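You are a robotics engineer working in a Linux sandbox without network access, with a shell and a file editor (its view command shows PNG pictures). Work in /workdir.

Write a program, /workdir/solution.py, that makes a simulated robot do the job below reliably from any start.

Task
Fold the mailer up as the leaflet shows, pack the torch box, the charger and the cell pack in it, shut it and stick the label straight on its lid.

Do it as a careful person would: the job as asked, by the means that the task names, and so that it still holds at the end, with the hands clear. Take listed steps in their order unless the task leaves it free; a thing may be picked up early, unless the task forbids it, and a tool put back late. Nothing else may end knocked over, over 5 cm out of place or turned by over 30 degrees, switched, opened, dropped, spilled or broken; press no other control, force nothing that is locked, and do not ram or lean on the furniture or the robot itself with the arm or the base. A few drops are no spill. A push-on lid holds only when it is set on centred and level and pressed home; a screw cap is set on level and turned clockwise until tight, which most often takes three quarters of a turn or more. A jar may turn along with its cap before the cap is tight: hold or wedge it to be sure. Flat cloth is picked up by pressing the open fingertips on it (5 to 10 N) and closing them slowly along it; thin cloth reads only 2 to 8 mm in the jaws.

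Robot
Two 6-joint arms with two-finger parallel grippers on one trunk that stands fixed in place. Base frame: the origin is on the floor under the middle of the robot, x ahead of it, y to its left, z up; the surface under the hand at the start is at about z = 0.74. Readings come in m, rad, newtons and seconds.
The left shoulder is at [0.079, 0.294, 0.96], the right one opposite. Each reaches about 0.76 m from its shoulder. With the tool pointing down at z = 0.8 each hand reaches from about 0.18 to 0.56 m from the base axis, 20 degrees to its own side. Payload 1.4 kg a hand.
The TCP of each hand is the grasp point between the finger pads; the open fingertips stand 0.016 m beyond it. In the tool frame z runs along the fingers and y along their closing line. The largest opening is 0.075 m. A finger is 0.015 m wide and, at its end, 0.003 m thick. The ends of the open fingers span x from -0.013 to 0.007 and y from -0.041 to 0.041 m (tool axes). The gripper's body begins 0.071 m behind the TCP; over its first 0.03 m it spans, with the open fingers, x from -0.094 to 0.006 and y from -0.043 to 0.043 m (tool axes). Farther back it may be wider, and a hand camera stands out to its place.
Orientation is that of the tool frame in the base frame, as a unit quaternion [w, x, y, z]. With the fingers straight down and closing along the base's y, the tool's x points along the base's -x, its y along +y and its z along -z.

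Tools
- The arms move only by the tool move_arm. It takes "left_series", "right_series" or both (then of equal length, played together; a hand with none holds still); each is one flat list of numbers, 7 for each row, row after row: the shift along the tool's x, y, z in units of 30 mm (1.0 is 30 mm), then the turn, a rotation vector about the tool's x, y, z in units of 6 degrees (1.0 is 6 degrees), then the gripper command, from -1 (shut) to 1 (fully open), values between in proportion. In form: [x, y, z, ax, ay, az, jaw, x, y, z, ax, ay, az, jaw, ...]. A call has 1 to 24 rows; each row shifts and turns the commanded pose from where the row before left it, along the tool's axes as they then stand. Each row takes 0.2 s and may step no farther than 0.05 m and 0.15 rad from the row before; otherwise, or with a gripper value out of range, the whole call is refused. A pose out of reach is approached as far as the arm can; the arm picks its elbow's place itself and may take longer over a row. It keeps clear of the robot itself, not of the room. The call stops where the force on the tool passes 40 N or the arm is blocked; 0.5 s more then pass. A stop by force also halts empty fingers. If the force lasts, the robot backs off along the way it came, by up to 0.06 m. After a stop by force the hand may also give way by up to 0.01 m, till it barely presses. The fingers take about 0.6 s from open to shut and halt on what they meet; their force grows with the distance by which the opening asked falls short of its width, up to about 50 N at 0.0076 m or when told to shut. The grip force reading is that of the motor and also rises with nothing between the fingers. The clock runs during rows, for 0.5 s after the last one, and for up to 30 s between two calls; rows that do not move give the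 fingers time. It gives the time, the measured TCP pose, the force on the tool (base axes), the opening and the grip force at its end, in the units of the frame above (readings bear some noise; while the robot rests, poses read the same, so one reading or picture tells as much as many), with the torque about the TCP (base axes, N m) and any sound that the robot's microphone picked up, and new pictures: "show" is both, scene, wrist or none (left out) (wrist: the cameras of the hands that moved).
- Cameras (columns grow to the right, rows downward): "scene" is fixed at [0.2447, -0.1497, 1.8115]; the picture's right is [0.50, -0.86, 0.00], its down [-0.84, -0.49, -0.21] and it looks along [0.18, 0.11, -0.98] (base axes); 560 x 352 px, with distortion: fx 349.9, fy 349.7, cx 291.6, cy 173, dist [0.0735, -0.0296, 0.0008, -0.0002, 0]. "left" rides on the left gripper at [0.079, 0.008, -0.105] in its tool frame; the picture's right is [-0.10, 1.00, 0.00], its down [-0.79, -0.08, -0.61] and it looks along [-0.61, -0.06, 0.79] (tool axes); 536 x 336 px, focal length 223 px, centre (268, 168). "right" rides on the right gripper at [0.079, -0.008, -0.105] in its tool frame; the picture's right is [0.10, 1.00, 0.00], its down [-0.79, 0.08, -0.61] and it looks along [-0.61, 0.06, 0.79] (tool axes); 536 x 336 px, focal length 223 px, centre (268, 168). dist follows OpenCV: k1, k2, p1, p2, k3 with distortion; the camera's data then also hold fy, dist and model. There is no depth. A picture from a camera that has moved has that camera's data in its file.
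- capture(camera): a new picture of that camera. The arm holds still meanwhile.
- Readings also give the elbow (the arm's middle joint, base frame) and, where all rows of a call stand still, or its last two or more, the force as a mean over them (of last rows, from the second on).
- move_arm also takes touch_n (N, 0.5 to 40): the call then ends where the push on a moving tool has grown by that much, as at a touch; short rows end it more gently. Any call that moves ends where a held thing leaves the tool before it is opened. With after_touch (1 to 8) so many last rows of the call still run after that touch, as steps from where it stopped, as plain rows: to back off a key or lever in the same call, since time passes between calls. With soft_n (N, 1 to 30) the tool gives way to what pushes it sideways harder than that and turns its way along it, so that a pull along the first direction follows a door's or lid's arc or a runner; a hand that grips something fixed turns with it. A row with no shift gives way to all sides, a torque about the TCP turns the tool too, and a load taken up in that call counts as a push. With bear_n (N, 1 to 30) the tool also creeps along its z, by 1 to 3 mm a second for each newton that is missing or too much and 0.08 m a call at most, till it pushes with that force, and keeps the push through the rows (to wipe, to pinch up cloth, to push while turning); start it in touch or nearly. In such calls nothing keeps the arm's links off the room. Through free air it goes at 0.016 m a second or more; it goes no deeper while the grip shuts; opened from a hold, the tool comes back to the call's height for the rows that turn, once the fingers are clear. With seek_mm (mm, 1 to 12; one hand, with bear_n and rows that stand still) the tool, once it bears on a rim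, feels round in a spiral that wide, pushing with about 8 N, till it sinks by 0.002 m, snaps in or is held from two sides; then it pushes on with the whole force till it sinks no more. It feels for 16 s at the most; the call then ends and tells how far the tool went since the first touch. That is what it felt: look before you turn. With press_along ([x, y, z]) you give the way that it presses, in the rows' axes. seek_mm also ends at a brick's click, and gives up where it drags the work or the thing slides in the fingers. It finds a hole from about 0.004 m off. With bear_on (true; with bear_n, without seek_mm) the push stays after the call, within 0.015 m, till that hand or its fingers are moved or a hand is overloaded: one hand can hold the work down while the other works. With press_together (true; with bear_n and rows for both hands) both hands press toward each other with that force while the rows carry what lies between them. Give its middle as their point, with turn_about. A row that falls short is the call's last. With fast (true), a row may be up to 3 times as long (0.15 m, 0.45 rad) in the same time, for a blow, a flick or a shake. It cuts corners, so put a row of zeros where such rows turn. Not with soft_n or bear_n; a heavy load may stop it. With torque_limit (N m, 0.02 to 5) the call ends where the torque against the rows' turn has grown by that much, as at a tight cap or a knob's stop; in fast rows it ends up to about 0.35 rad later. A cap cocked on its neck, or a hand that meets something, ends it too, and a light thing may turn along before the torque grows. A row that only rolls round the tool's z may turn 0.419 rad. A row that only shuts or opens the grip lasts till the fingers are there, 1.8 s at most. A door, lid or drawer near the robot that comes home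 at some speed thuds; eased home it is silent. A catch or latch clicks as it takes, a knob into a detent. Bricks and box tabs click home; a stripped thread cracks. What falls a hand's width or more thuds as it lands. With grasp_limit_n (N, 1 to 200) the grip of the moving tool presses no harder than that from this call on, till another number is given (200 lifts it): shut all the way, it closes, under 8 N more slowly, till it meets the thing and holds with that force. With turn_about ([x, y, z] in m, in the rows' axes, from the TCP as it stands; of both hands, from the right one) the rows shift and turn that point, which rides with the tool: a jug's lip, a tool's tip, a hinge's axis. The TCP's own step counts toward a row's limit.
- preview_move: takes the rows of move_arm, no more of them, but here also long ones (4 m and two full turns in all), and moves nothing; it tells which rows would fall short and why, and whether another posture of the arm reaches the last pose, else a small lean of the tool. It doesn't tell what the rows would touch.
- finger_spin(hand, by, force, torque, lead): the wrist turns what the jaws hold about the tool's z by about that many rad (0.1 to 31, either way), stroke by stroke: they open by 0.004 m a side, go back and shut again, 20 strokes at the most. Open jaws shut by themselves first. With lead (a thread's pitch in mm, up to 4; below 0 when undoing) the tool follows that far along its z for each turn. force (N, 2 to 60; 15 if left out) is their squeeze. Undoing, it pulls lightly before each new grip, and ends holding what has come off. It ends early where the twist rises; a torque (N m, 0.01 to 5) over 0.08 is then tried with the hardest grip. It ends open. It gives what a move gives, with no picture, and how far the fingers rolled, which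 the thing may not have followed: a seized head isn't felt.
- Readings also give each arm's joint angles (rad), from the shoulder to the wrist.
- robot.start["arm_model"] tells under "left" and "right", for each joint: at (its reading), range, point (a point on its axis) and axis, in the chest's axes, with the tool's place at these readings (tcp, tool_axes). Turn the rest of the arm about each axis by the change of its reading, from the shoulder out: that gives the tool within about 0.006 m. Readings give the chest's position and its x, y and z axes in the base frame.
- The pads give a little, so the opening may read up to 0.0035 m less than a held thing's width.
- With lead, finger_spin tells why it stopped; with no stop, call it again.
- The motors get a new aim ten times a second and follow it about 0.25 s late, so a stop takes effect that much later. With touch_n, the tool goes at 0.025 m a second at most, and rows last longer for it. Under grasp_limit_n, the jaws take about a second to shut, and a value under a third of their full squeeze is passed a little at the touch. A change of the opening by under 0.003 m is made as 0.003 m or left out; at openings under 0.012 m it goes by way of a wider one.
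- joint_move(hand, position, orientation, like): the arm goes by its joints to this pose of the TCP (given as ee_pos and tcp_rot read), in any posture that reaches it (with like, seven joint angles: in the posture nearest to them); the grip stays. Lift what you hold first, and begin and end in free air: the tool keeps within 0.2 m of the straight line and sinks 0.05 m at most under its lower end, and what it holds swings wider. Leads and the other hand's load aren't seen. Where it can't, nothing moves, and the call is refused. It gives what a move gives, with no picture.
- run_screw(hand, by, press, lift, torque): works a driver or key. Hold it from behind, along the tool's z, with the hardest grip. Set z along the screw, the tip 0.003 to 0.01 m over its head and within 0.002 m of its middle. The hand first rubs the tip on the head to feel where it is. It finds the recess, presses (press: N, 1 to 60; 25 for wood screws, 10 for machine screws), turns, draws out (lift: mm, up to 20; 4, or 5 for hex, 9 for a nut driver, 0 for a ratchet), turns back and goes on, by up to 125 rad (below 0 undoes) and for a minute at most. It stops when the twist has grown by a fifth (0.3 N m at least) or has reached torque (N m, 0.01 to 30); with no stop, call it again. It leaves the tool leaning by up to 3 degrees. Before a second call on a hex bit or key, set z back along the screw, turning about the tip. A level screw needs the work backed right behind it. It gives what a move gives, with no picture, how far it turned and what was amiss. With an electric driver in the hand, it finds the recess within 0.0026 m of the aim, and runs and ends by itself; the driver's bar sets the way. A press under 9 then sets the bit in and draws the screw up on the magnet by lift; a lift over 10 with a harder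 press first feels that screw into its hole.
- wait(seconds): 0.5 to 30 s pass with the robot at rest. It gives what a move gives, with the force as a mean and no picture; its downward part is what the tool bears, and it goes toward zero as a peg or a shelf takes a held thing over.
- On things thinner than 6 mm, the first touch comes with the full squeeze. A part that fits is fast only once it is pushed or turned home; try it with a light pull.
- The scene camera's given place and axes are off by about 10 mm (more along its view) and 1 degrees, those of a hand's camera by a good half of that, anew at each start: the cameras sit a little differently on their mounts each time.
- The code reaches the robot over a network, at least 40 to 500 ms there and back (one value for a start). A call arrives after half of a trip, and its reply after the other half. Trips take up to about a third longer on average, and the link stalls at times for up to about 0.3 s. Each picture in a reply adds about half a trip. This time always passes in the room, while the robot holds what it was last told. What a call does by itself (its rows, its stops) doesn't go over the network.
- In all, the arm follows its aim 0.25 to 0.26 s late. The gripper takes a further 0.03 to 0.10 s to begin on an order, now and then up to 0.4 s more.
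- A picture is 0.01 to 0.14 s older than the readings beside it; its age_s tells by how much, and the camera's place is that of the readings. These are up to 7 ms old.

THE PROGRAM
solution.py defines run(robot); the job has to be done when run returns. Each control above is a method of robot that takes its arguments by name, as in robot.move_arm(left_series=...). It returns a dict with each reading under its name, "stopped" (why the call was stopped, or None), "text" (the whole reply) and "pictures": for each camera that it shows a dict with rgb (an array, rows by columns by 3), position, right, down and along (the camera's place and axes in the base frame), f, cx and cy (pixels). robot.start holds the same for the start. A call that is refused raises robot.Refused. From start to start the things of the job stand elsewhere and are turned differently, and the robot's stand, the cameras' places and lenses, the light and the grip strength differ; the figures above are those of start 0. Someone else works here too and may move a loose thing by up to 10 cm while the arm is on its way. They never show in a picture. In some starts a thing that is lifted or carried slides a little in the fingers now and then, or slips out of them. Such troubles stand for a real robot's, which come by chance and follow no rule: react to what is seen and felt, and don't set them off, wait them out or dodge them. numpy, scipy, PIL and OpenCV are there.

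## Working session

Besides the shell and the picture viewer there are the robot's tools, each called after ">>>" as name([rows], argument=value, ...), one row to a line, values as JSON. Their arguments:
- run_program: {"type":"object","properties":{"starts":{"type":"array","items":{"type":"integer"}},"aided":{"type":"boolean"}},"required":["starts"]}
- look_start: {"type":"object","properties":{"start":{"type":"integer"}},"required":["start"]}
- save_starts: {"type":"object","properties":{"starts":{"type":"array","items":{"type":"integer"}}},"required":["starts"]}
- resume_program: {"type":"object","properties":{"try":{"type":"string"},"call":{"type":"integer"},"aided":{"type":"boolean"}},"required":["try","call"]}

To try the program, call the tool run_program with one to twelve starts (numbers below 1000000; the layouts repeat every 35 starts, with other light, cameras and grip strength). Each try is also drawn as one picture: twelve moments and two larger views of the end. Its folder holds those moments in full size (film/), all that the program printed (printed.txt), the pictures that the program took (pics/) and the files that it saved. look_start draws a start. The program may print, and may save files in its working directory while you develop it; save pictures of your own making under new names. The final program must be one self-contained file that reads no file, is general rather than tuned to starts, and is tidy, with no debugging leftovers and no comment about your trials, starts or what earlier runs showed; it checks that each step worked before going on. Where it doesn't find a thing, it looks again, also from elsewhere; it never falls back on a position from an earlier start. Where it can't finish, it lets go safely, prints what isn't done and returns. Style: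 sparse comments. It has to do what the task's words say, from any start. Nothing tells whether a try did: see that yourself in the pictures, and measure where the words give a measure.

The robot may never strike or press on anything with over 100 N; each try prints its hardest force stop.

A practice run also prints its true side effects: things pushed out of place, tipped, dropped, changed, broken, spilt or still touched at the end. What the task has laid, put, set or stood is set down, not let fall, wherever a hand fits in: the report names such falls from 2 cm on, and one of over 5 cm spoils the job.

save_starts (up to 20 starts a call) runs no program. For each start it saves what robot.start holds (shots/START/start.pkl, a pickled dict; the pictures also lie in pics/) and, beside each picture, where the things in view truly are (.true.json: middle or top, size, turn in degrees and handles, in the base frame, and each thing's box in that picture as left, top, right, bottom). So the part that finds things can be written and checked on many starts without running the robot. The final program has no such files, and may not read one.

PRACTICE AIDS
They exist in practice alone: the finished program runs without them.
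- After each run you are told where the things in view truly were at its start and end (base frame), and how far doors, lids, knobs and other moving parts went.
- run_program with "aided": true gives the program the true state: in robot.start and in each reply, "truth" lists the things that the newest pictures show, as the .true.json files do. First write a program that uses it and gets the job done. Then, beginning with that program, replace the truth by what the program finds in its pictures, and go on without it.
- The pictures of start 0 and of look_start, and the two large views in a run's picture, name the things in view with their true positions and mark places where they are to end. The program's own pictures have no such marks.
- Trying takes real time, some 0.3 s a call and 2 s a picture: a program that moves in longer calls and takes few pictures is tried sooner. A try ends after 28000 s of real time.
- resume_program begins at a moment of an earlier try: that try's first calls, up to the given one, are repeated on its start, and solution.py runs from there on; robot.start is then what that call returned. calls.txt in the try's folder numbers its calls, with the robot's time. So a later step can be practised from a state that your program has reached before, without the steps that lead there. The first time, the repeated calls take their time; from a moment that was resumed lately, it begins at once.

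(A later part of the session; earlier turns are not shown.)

```bash
cd /workdir && ls && wc -l lib.py card.py see.py world.py eyes.py hands.py sites.py job.py job2.py devh.py && cat b.sh && cat m6.py
```

```text
b.sh
cal1.py
cal2.py
calibs.py
cam.py
card.py
clr.py
crop.py
dev.py
devh.py
dk.py
dry.py
dry2.py
dry3.py
eyes.py
geo.py
hands.py
job.py
job2.py
layouts.pkl
lg.sh
lib.py
m1.py
m2.py
m3.py
m4.py
m5.py
m6.py
m7.py
mk.sh
mont.py
old
opt1.py
opt2.py
opt3.py
outl.py
pb.py
pics
poses.pkl
pr.sh
rec.py
res.py
resume.py
runs
see.py
shots
sites.py
solution.py
start0
stats.py
t1.py
t2.py
t3.py
t4.py
t5.py
ti.py
tp.py
tp2.py
v
world.py
xl.py
   296 lib.py
    65 card.py
   296 see.py
    91 world.py
   224 eyes.py
   203 hands.py
   177 sites.py
   370 job.py
   288 job2.py
   128 devh.py
  2138 total
#!/bin/bash
# b.sh main.py : builds the dev solution, with cached calibrations
python - <<'P'
import glob,pickle,base64,zlib
C={}
for f in sorted(glob.glob('runs/*/calib.pkl')):
    try: k,v=pickle.load(open(f,'rb')); C[k]=v
    except Exception: pass
open('calibs.py','w').write('\nCALIBS = pickle.loads(zlib.decompress(base64.b64decode(%r)))\n'%base64.b64encode(zlib.compress(pickle.dumps(C))))
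P
./mk.sh lib.py card.py see.py world.py eyes.py hands.py sites.py job.py job2.py devh.py calibs.py "$@"

def run(robot):
    j = Job(Spy(robot))
    def work():
        j.survey(); j.mark('survey'); j.plan(); j.mark('parked'); j.erect(); j.finish()
    guarded(work)
```

```bash
cd /workdir && cat lib.py card.py
```

```text
import numpy as np
import cv2
from scipy.spatial.transform import Rotation as Rot
from scipy.optimize import least_squares, minimize

HANDS = ('left', 'right')
SIDE = {'left': 1, 'right': -1}
OTHER = {'left': 'right', 'right': 'left'}
TABLE = 0.74
TIP, PALM = np.array([0.003, 0, 0.016]), np.array([0.003, 0, -0.071])
DOWN = np.diag([-1., 1., -1.])
EX, EY, EZ = np.eye(3)
rad, deg = np.radians, np.degrees
norm = np.linalg.norm
cv2.setNumThreads(1)


def vec(*a):
    return np.array(a, float)


def unit(v):
    return np.asarray(v, float) / norm(v)


def rot(v):
    return cv2.Rodrigues(np.asarray(v, float))[0]


def rotvec(R):
    return Rot.from_matrix(R).as_rotvec()


def frame(p, R=np.eye(3)):
    T = np.eye(4)
    T[:3, :3], T[:3, 3] = R, p
    return T


def inv(T):
    return frame(-T[:3, :3].T @ T[:3, 3], T[:3, :3].T)


def apply(T, pts):
    return np.asarray(pts, float) @ T[:3, :3].T + T[:3, 3]


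def blend(A, B, s):
    return frame(A[:3, 3] + s * (B[:3, 3] - A[:3, 3]), A[:3, :3] @ rot(s * rotvec(A[:3, :3].T @ B[:3, :3])))


def about(point, turn):
    R = rot(turn)
    return frame(point - R @ point, R)


def twist(x):
    return frame(x[:3], rot(x[3:6]))


def flat(x, y, yaw, z=TABLE):
    return frame([x, y, z], rot(EZ * yaw))


def heading(T):
    return np.arctan2(T[1, 0], T[0, 0])


def spread(A, B):
    """How far a hand's corners lie apart in two poses."""
    corners = vec([0, 0, 0.016], [-0.09, 0, -0.08], [0.09, 0, -0.12])
    return norm(apply(A, corners) - apply(B, corners), axis=1).max()


def wrap(a):
    return (a + np.pi) % (2 * np.pi) - np.pi


def ori(back, lean_back=0, lean_side=0):
    """Fingers down with their slanted side toward `back`, then swung toward it and to its left (degrees)."""
    return rot(EZ * rad(back)) @ rot(EX * rad(lean_side)) @ rot(-EY * rad(lean_back)) @ DOWN


# Arm geometry; joints are (azimuth, shoulder, elbow, wrist pitch, wrist yaw, roll).
UPPER, FORE, FORE_TILT, WRIST = 0.264, np.hypot(0.245, 0.06), np.arctan2(0.06, 0.245), 0.074
HAND = vec(0.044, 0, 0.1663)
TOOL0 = vec([0, 0, 1], [0, 1, 0], [-1, 0, 0])
Q_LO = vec(-2.5, -1.535, 0.30, -1.535, -1.535, -2.059)
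Q_HI = vec(2.5, 2.059, 3.054, 1.535, 1.535, 2.059)


def shoulder(hand):
    return vec(0.06, 0.3 * SIDE[hand], 0.96)


def links(hand, q):
    """Elbow, wrist pitch point, wrist centre and tool frame."""
    A = rot(EZ * q[0])
    a = q[1] + q[2] - np.pi / 2
    elbow = shoulder(hand) + A @ vec(0.02 + UPPER * np.sin(q[1]), 0, UPPER * np.cos(q[1]))
    pitch = elbow + A @ vec(np.cos(a - FORE_TILT), 0, -np.sin(a - FORE_TILT)) * FORE
    R = A @ rot(EY * (a + q[3]))
    centre = pitch + R[:, 0] * WRIST
    R = R @ rot(EZ * q[4]) @ rot(EX * q[5]) @ TOOL0
    return elbow, pitch, centre, frame(centre + R @ HAND, R)


def fk(hand, q):
    return links(hand, q)[3]


def ik(hand, T):
    """Joint angles and their least margin to a limit (below 0: out of reach)."""
    R = T[:3, :3]
    w = T[:3, 3] - R @ HAND - shoulder(hand)
    az = np.arctan2(w[1], w[0])
    M = rot(-EZ * az) @ R @ TOOL0.T
    yaw = np.arcsin(np.clip(M[1, 0], -1, 1))
    pitch = np.arctan2(-M[2, 0], M[0, 0])
    roll = np.arctan2(-M[1, 2], M[1, 1])
    x = np.hypot(w[0], w[1]) - 0.02 - WRIST * np.cos(pitch)
    z = w[2] + WRIST * np.sin(pitch)
    d = np.hypot(x, z)
    c = (d * d - UPPER ** 2 - FORE ** 2) / (2 * UPPER * FORE)
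    bend = np.arccos(np.clip(c, -1, 1))
    q1 = np.arctan2(x, z) - np.arctan2(FORE * np.sin(bend), UPPER + FORE * np.cos(bend))
    q2 = bend + FORE_TILT
    q = vec(az, q1, q2, wrap(pitch - (q1 + q2 - np.pi / 2)), yaw, roll)
    margin = min((q - Q_LO).min(), (Q_HI - q).min())
    return q, min(margin, 6 * (UPPER + FORE - d))


def mounting(hand, flaws):
    return frame(flaws[6:9]) @ about(shoulder(hand), flaws[9:12])


def bent(hand, T, change):
    """The pose T with the joints changed."""
    q = ik(hand, T)[0]
    return fk(hand, q + change) @ inv(fk(hand, q)) @ T


STIFF = vec(80, 80, 80, 10, 10, 10)


def forcing(hand, T, force, point):
    """The command under which the soft arm rests at T while `point` (tool frame) pushes with `force`."""
    q = ik(hand, T)[0]
    J = np.array([apply(fk(hand, q + d), point) - apply(fk(hand, q), point) for d in np.eye(6) * 1e-4]) / 1e-4
    return bent(hand, T, J @ force / STIFF)


# Balls (x, y, z, radius) that fill the hand and a shut finger, in the tool frame, and the wrist, about its centre.
HAND_BALLS = vec([-10, 32, -82, 15], [-10, 0, -84, 15], [-10, -32, -82, 15], [-86, 33, -80, 13], [-86, 0, -82, 13],
                 [-86, -33, -80, 13], [-48, 0, -98, 33], [-44, 0, -135, 35], [90, 0, -127, 15], [56, 0, -104, 14]) / 1000
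FINGER_BALLS = vec([4, 2, 13, 3], [-9, 2, 13, 3], [1, 4, 0, 5], [-22, 4, 0, 4], [0, 6, -16, 7], [-19, 6, -16, 6],
                   [-37, 5, -16, 5], [-3, 9, -35, 9], [-28, 8, -35, 8], [-52, 7, -35, 7], [-6, 12, -58, 12],
                   [-38, 11, -58, 11], [-70, 10, -58, 10]) / 1000
WRIST_BALLS = vec([0, 0, 13, 33], [0, 0, 45, 33], [4, 0, 76, 32], [-22, 0, 72, 32], [-71, 0, 7, 49]) / 1000


def placed(T, balls):
    return np.c_[apply(T, balls[:, :3]), balls[:, 3]]


def body(hand, T, jaw=0):
    """The balls that fill an arm."""
    q = ik(hand, T)[0]
    elbow, pitch, centre, _ = links(hand, q)
    W = frame(centre, rot(EZ * q[0]) @ rot(EY * (q[1] + q[2] + q[3] - np.pi / 2)))
    finger = FINGER_BALLS + [0, jaw / 2, 0, 0]
    fore = [[*(pitch + s * (elbow - pitch)), 0.035] for s in (0.25, 0.5, 0.75, 1)]
    return np.vstack([placed(T, np.vstack([finger, finger * [1, -1, 1, 1], HAND_BALLS])), placed(W, WRIST_BALLS), fore])


def gap(a, b):
    return (norm(a[..., None, :3] - b[:, :3], axis=-1) - a[..., 3:] - b[:, 3]).min(axis=(-2, -1))


def trunk_gap(T):
    """Room left between a hand and the robot's platform."""
    body, camera = apply(T, [[-0.044, 0, -0.075], [0.079, 0, -0.105]])
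    return min(max(body[0] - 0.225, body[2] - 0.97, abs(body[1]) - 0.49), max(camera[0] - 0.2, camera[2] - 0.86),
               *(norm(camera - shoulder(h)) - 0.115 for h in HANDS))


class Stuck(Exception):
    pass


class Slipped(Exception):
    pass


class Rig:
    """Leads the hands by their true poses; `flaws` are the joints' offsets and the shift of each arm's foot."""

    def __init__(self, robot):
        self.robot, self.clicks, self.stopped = robot, 0, ''
        self.note(robot.start)
        self.flaws = {h: np.zeros(12) for h in HANDS}
        self.cmd = {h: self.pose(h) for h in HANDS}
        self.jaw = {h: self.width(h) for h in HANDS}

    def note(self, reply):
        self.last, self.pictures = reply, dict(reply.get('pictures') or {})
        self.clicks += sum(line.count('click') for line in reply['text'].splitlines() if 'heard' in line)
        return reply

    def wait(self, seconds):
        return self.note(self.robot.wait(seconds=seconds))

    def reading(self, hand):
        w, x, y, z = self.last[hand + '_tcp_rot']
        return frame(self.last[hand + '_ee_pos'], Rot.from_quat([x, y, z, w]).as_matrix())

    def truly(self, hand, T):
        return mounting(hand, self.flaws[hand]) @ bent(hand, T, self.flaws[hand][:6])

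    def as_read(self, hand, T):
        return bent(hand, inv(mounting(hand, self.flaws[hand])) @ T, -self.flaws[hand][:6])

    def pose(self, hand):
        return self.truly(hand, self.reading(hand))

    def reach(self, hand, T):
        T = self.as_read(hand, T)
        return min(trunk_gap(T), ik(hand, T)[1] / 5)

    def width(self, hand):
        return self.last[hand + '_width']

    def force(self, hand):
        return np.array(self.last[hand + '_ft_force'])

    def play(self, paths, tries=2, **options):
        """paths: hand -> equally long lists of (pose, opening)."""
        n = len(next(iter(paths.values())))
        size = int(np.ceil(n / np.ceil(n / 24)))
        pressing = {h: self.cmd[h] for h in HANDS if h not in paths and spread(self.cmd[h], self.pose(h)) > 0.015}
        for i in range(0, n, size):
            call = dict(options)
            for hand, path in paths.items():
                rows, T = [], self.as_read(hand, self.cmd[hand])
                for U, jaw in path[i:i + size]:
                    D = inv(T) @ self.as_read(hand, U)
                    shift, turn = D[:3, 3], rotvec(D[:3, :3])
                    step = np.r_[shift, turn] / max(1, norm(shift) / 0.049, norm(turn) / 0.149)
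                    rows += [*(step[:3] / 0.03), *(deg(step[3:]) / 6), np.clip(jaw / 0.0375 - 1, -1, 1)]
                    T = T @ twist(step)
                call[hand + '_series'] = [float(v) for v in rows]
                self.cmd[hand], self.jaw[hand] = U, jaw
            stopped = self.stopped = self.note(self.robot.move_arm(**call))['stopped'] or ''
            if stopped:
                self.cmd = {h: self.pose(h) for h in HANDS}
                if pressing:
                    self.move(**pressing)
                self.stopped = stopped
                break
            if 'short by' in self.last['text']:
                off = sum(np.array([spread(T, self.pose(h)) for T, _ in path[i:i + size]]) for h, path in paths.items())
                done = i + len(off) - int(np.argmin(off[::-1]))
                for hand, path in paths.items():
                    self.cmd[hand], self.jaw[hand] = path[done - 1]
                if done < n and tries:
                    self.play({h: path[done:] for h, path in paths.items()}, tries - 1, **options)
                break

    def move(self, step=0.03, turn=0.12, rest=0, left=None, right=None, **options):
        """Straight legs through waypoints, each a pose or (pose, opening); two hands keep in step."""
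        ways = {h: w if isinstance(w, list) else [w] for h, w in (('left', left), ('right', right)) if w is not None}
        now = {h: (self.cmd[h], self.jaw[h]) for h in ways}
        paths = {h: [] for h in ways}
        for k in range(max(map(len, ways.values()))):
            goal, n = {}, 1
            for h, w in ways.items():
                g = w[min(k, len(w) - 1)]
                goal[h] = g if isinstance(g, tuple) else (g, now[h][1])
                D = inv(now[h][0]) @ goal[h][0]
                n = max(n, int(np.ceil(max(norm(D[:3, 3]) / step, norm(rotvec(D[:3, :3])) / turn))))
            for h in ways:
                paths[h] += [(blend(now[h][0], goal[h][0], (i + 1) / n), goal[h][1]) for i in range(n)]
            now = goal
        for h in ways:
            paths[h] += [now[h]] * rest
        self.play(paths, **options)

    def go(self, hand, way, **options):
        self.move(**{hand: way}, **options)

    def insist(self, **move):
        """A move that is taken up again when it ends because card has shifted between the fingers."""
        for _ in range(3):
            self.move(**move)
            if 'held' not in self.stopped:
                return


# The mailer: panel -> (parent, hinge point, way out from the hinge, outline), flat, in mm; u is right, v toward the lid.
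def box(u0, u1, v0, v1):
    return [(u0, v0), (u1, v0), (u1, v1), (u0, v1)]


def blank():
    panels = {'floor': (None, (0, 61.5), (0, -1), box(-98.3, 98.3, -61.5, 61.5)),
              'F': ('floor', (0, -61.5), (0, -1), box(-95, 95, -123.5, -61.5)),
              'B': ('floor', (0, 61.5), (0, 1), box(-95, 95, 61.5, 124.2)),
              'lid': ('B', (0, 124.2), (0, 1), box(-87, 87, 124.2, 244)),
              'tuck': ('lid', (0, 244), (0, 1), [(82, 244), (82, 283), (76, 295), (64, 302),
                                                 (-64, 302), (-76, 295), (-82, 283), (-82, 244)])}
    ear = vec([95, 65], [148, 65], [151, 68], [151, 107], [127, 120.5], [95, 123])
    wing = vec([87, 127], [100, 131], [112, 140], [125, 156], [140, 179], [140, 221], [87, 239])
    for s, n in ((-1, 'L'), (1, 'R')):
        for name, parent, outline in ((n + 'o', 'floor', box(98.3, 161.4, -62.5, 62.5)),
                                      (n + 't', n + 'o', box(161.4, 168.1, -60, 60)),
                                      (n + 'i', n + 't', [(168.1, -59), (228.5, -56.5), (228.5, 56.5), (168.1, 59)]),
                                      (f'e{n}B', 'B', ear), (f'e{n}F', 'F', ear * [1, -1]), ('w' + n, 'lid', wing)):
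            outline = np.array(outline, float)
            panels[name] = (parent, (s * outline[0, 0], 0), (s, 0), outline * [s, 1])
    return {k: (p, vec(*h, 1.5) / 1000, np.cross(vec(*d, 0), EZ), np.c_[o, np.full(len(o), 1.5)] / 1000)
            for k, (p, h, d, o) in panels.items()}


PANELS = blank()
NAMES = list(PANELS)


def fold(angles):
    """Each panel's motion from the flat blank, for hinge angles in degrees."""
    out = {None: np.eye(4)}
    for name, (parent, point, axis, _) in PANELS.items():
        out[name] = out[parent] @ about(point, axis * rad(angles.get(name, 0)))
    del out[None]
    return out


def frames(M, angles):
    return M @ np.array(list(fold(angles).values()))


CORNERS = np.array([o[np.linspace(0, len(o) - 0.01, 8).astype(int)] for *_, o in PANELS.values()])
OUTLINES = CORNERS[..., :2]


def card_gap(balls, M, angles):
    """The room between each ball and each panel."""
    back = np.linalg.inv(frames(M, angles))
    p = np.einsum('kij,...j->...ki', back[:, :3, :3], balls[..., :3]) + back[:, :3, 3]
    edge = np.roll(OUTLINES, -1, 1) - OUTLINES
    d = p[..., None, :2] - OUTLINES
    along = np.clip((d * edge).sum(-1) / ((edge * edge).sum(-1) + 1e-12), 0, 1)
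    side = edge[..., 0] * d[..., 1] - edge[..., 1] * d[..., 0]
    outside = (side > 0).any(-1) & (side < 0).any(-1)
    beside = norm(d - along[..., None] * edge, axis=-1).min(-1) * outside
    return np.hypot(beside, p[..., 2] - 0.0015) - 0.0015 - balls[..., 3:]


def block_gap(balls, P, size):
    """The room between each ball and a block that stands at P."""
    p = np.abs(apply(inv(P), balls[..., :3]) - EZ * size[2] / 2) - np.array(size) / 2
    return norm(np.maximum(p, 0), axis=-1) + np.minimum(p[..., :2].max(-1), 0) * (p[..., 2] < 0) - balls[..., 3]
```

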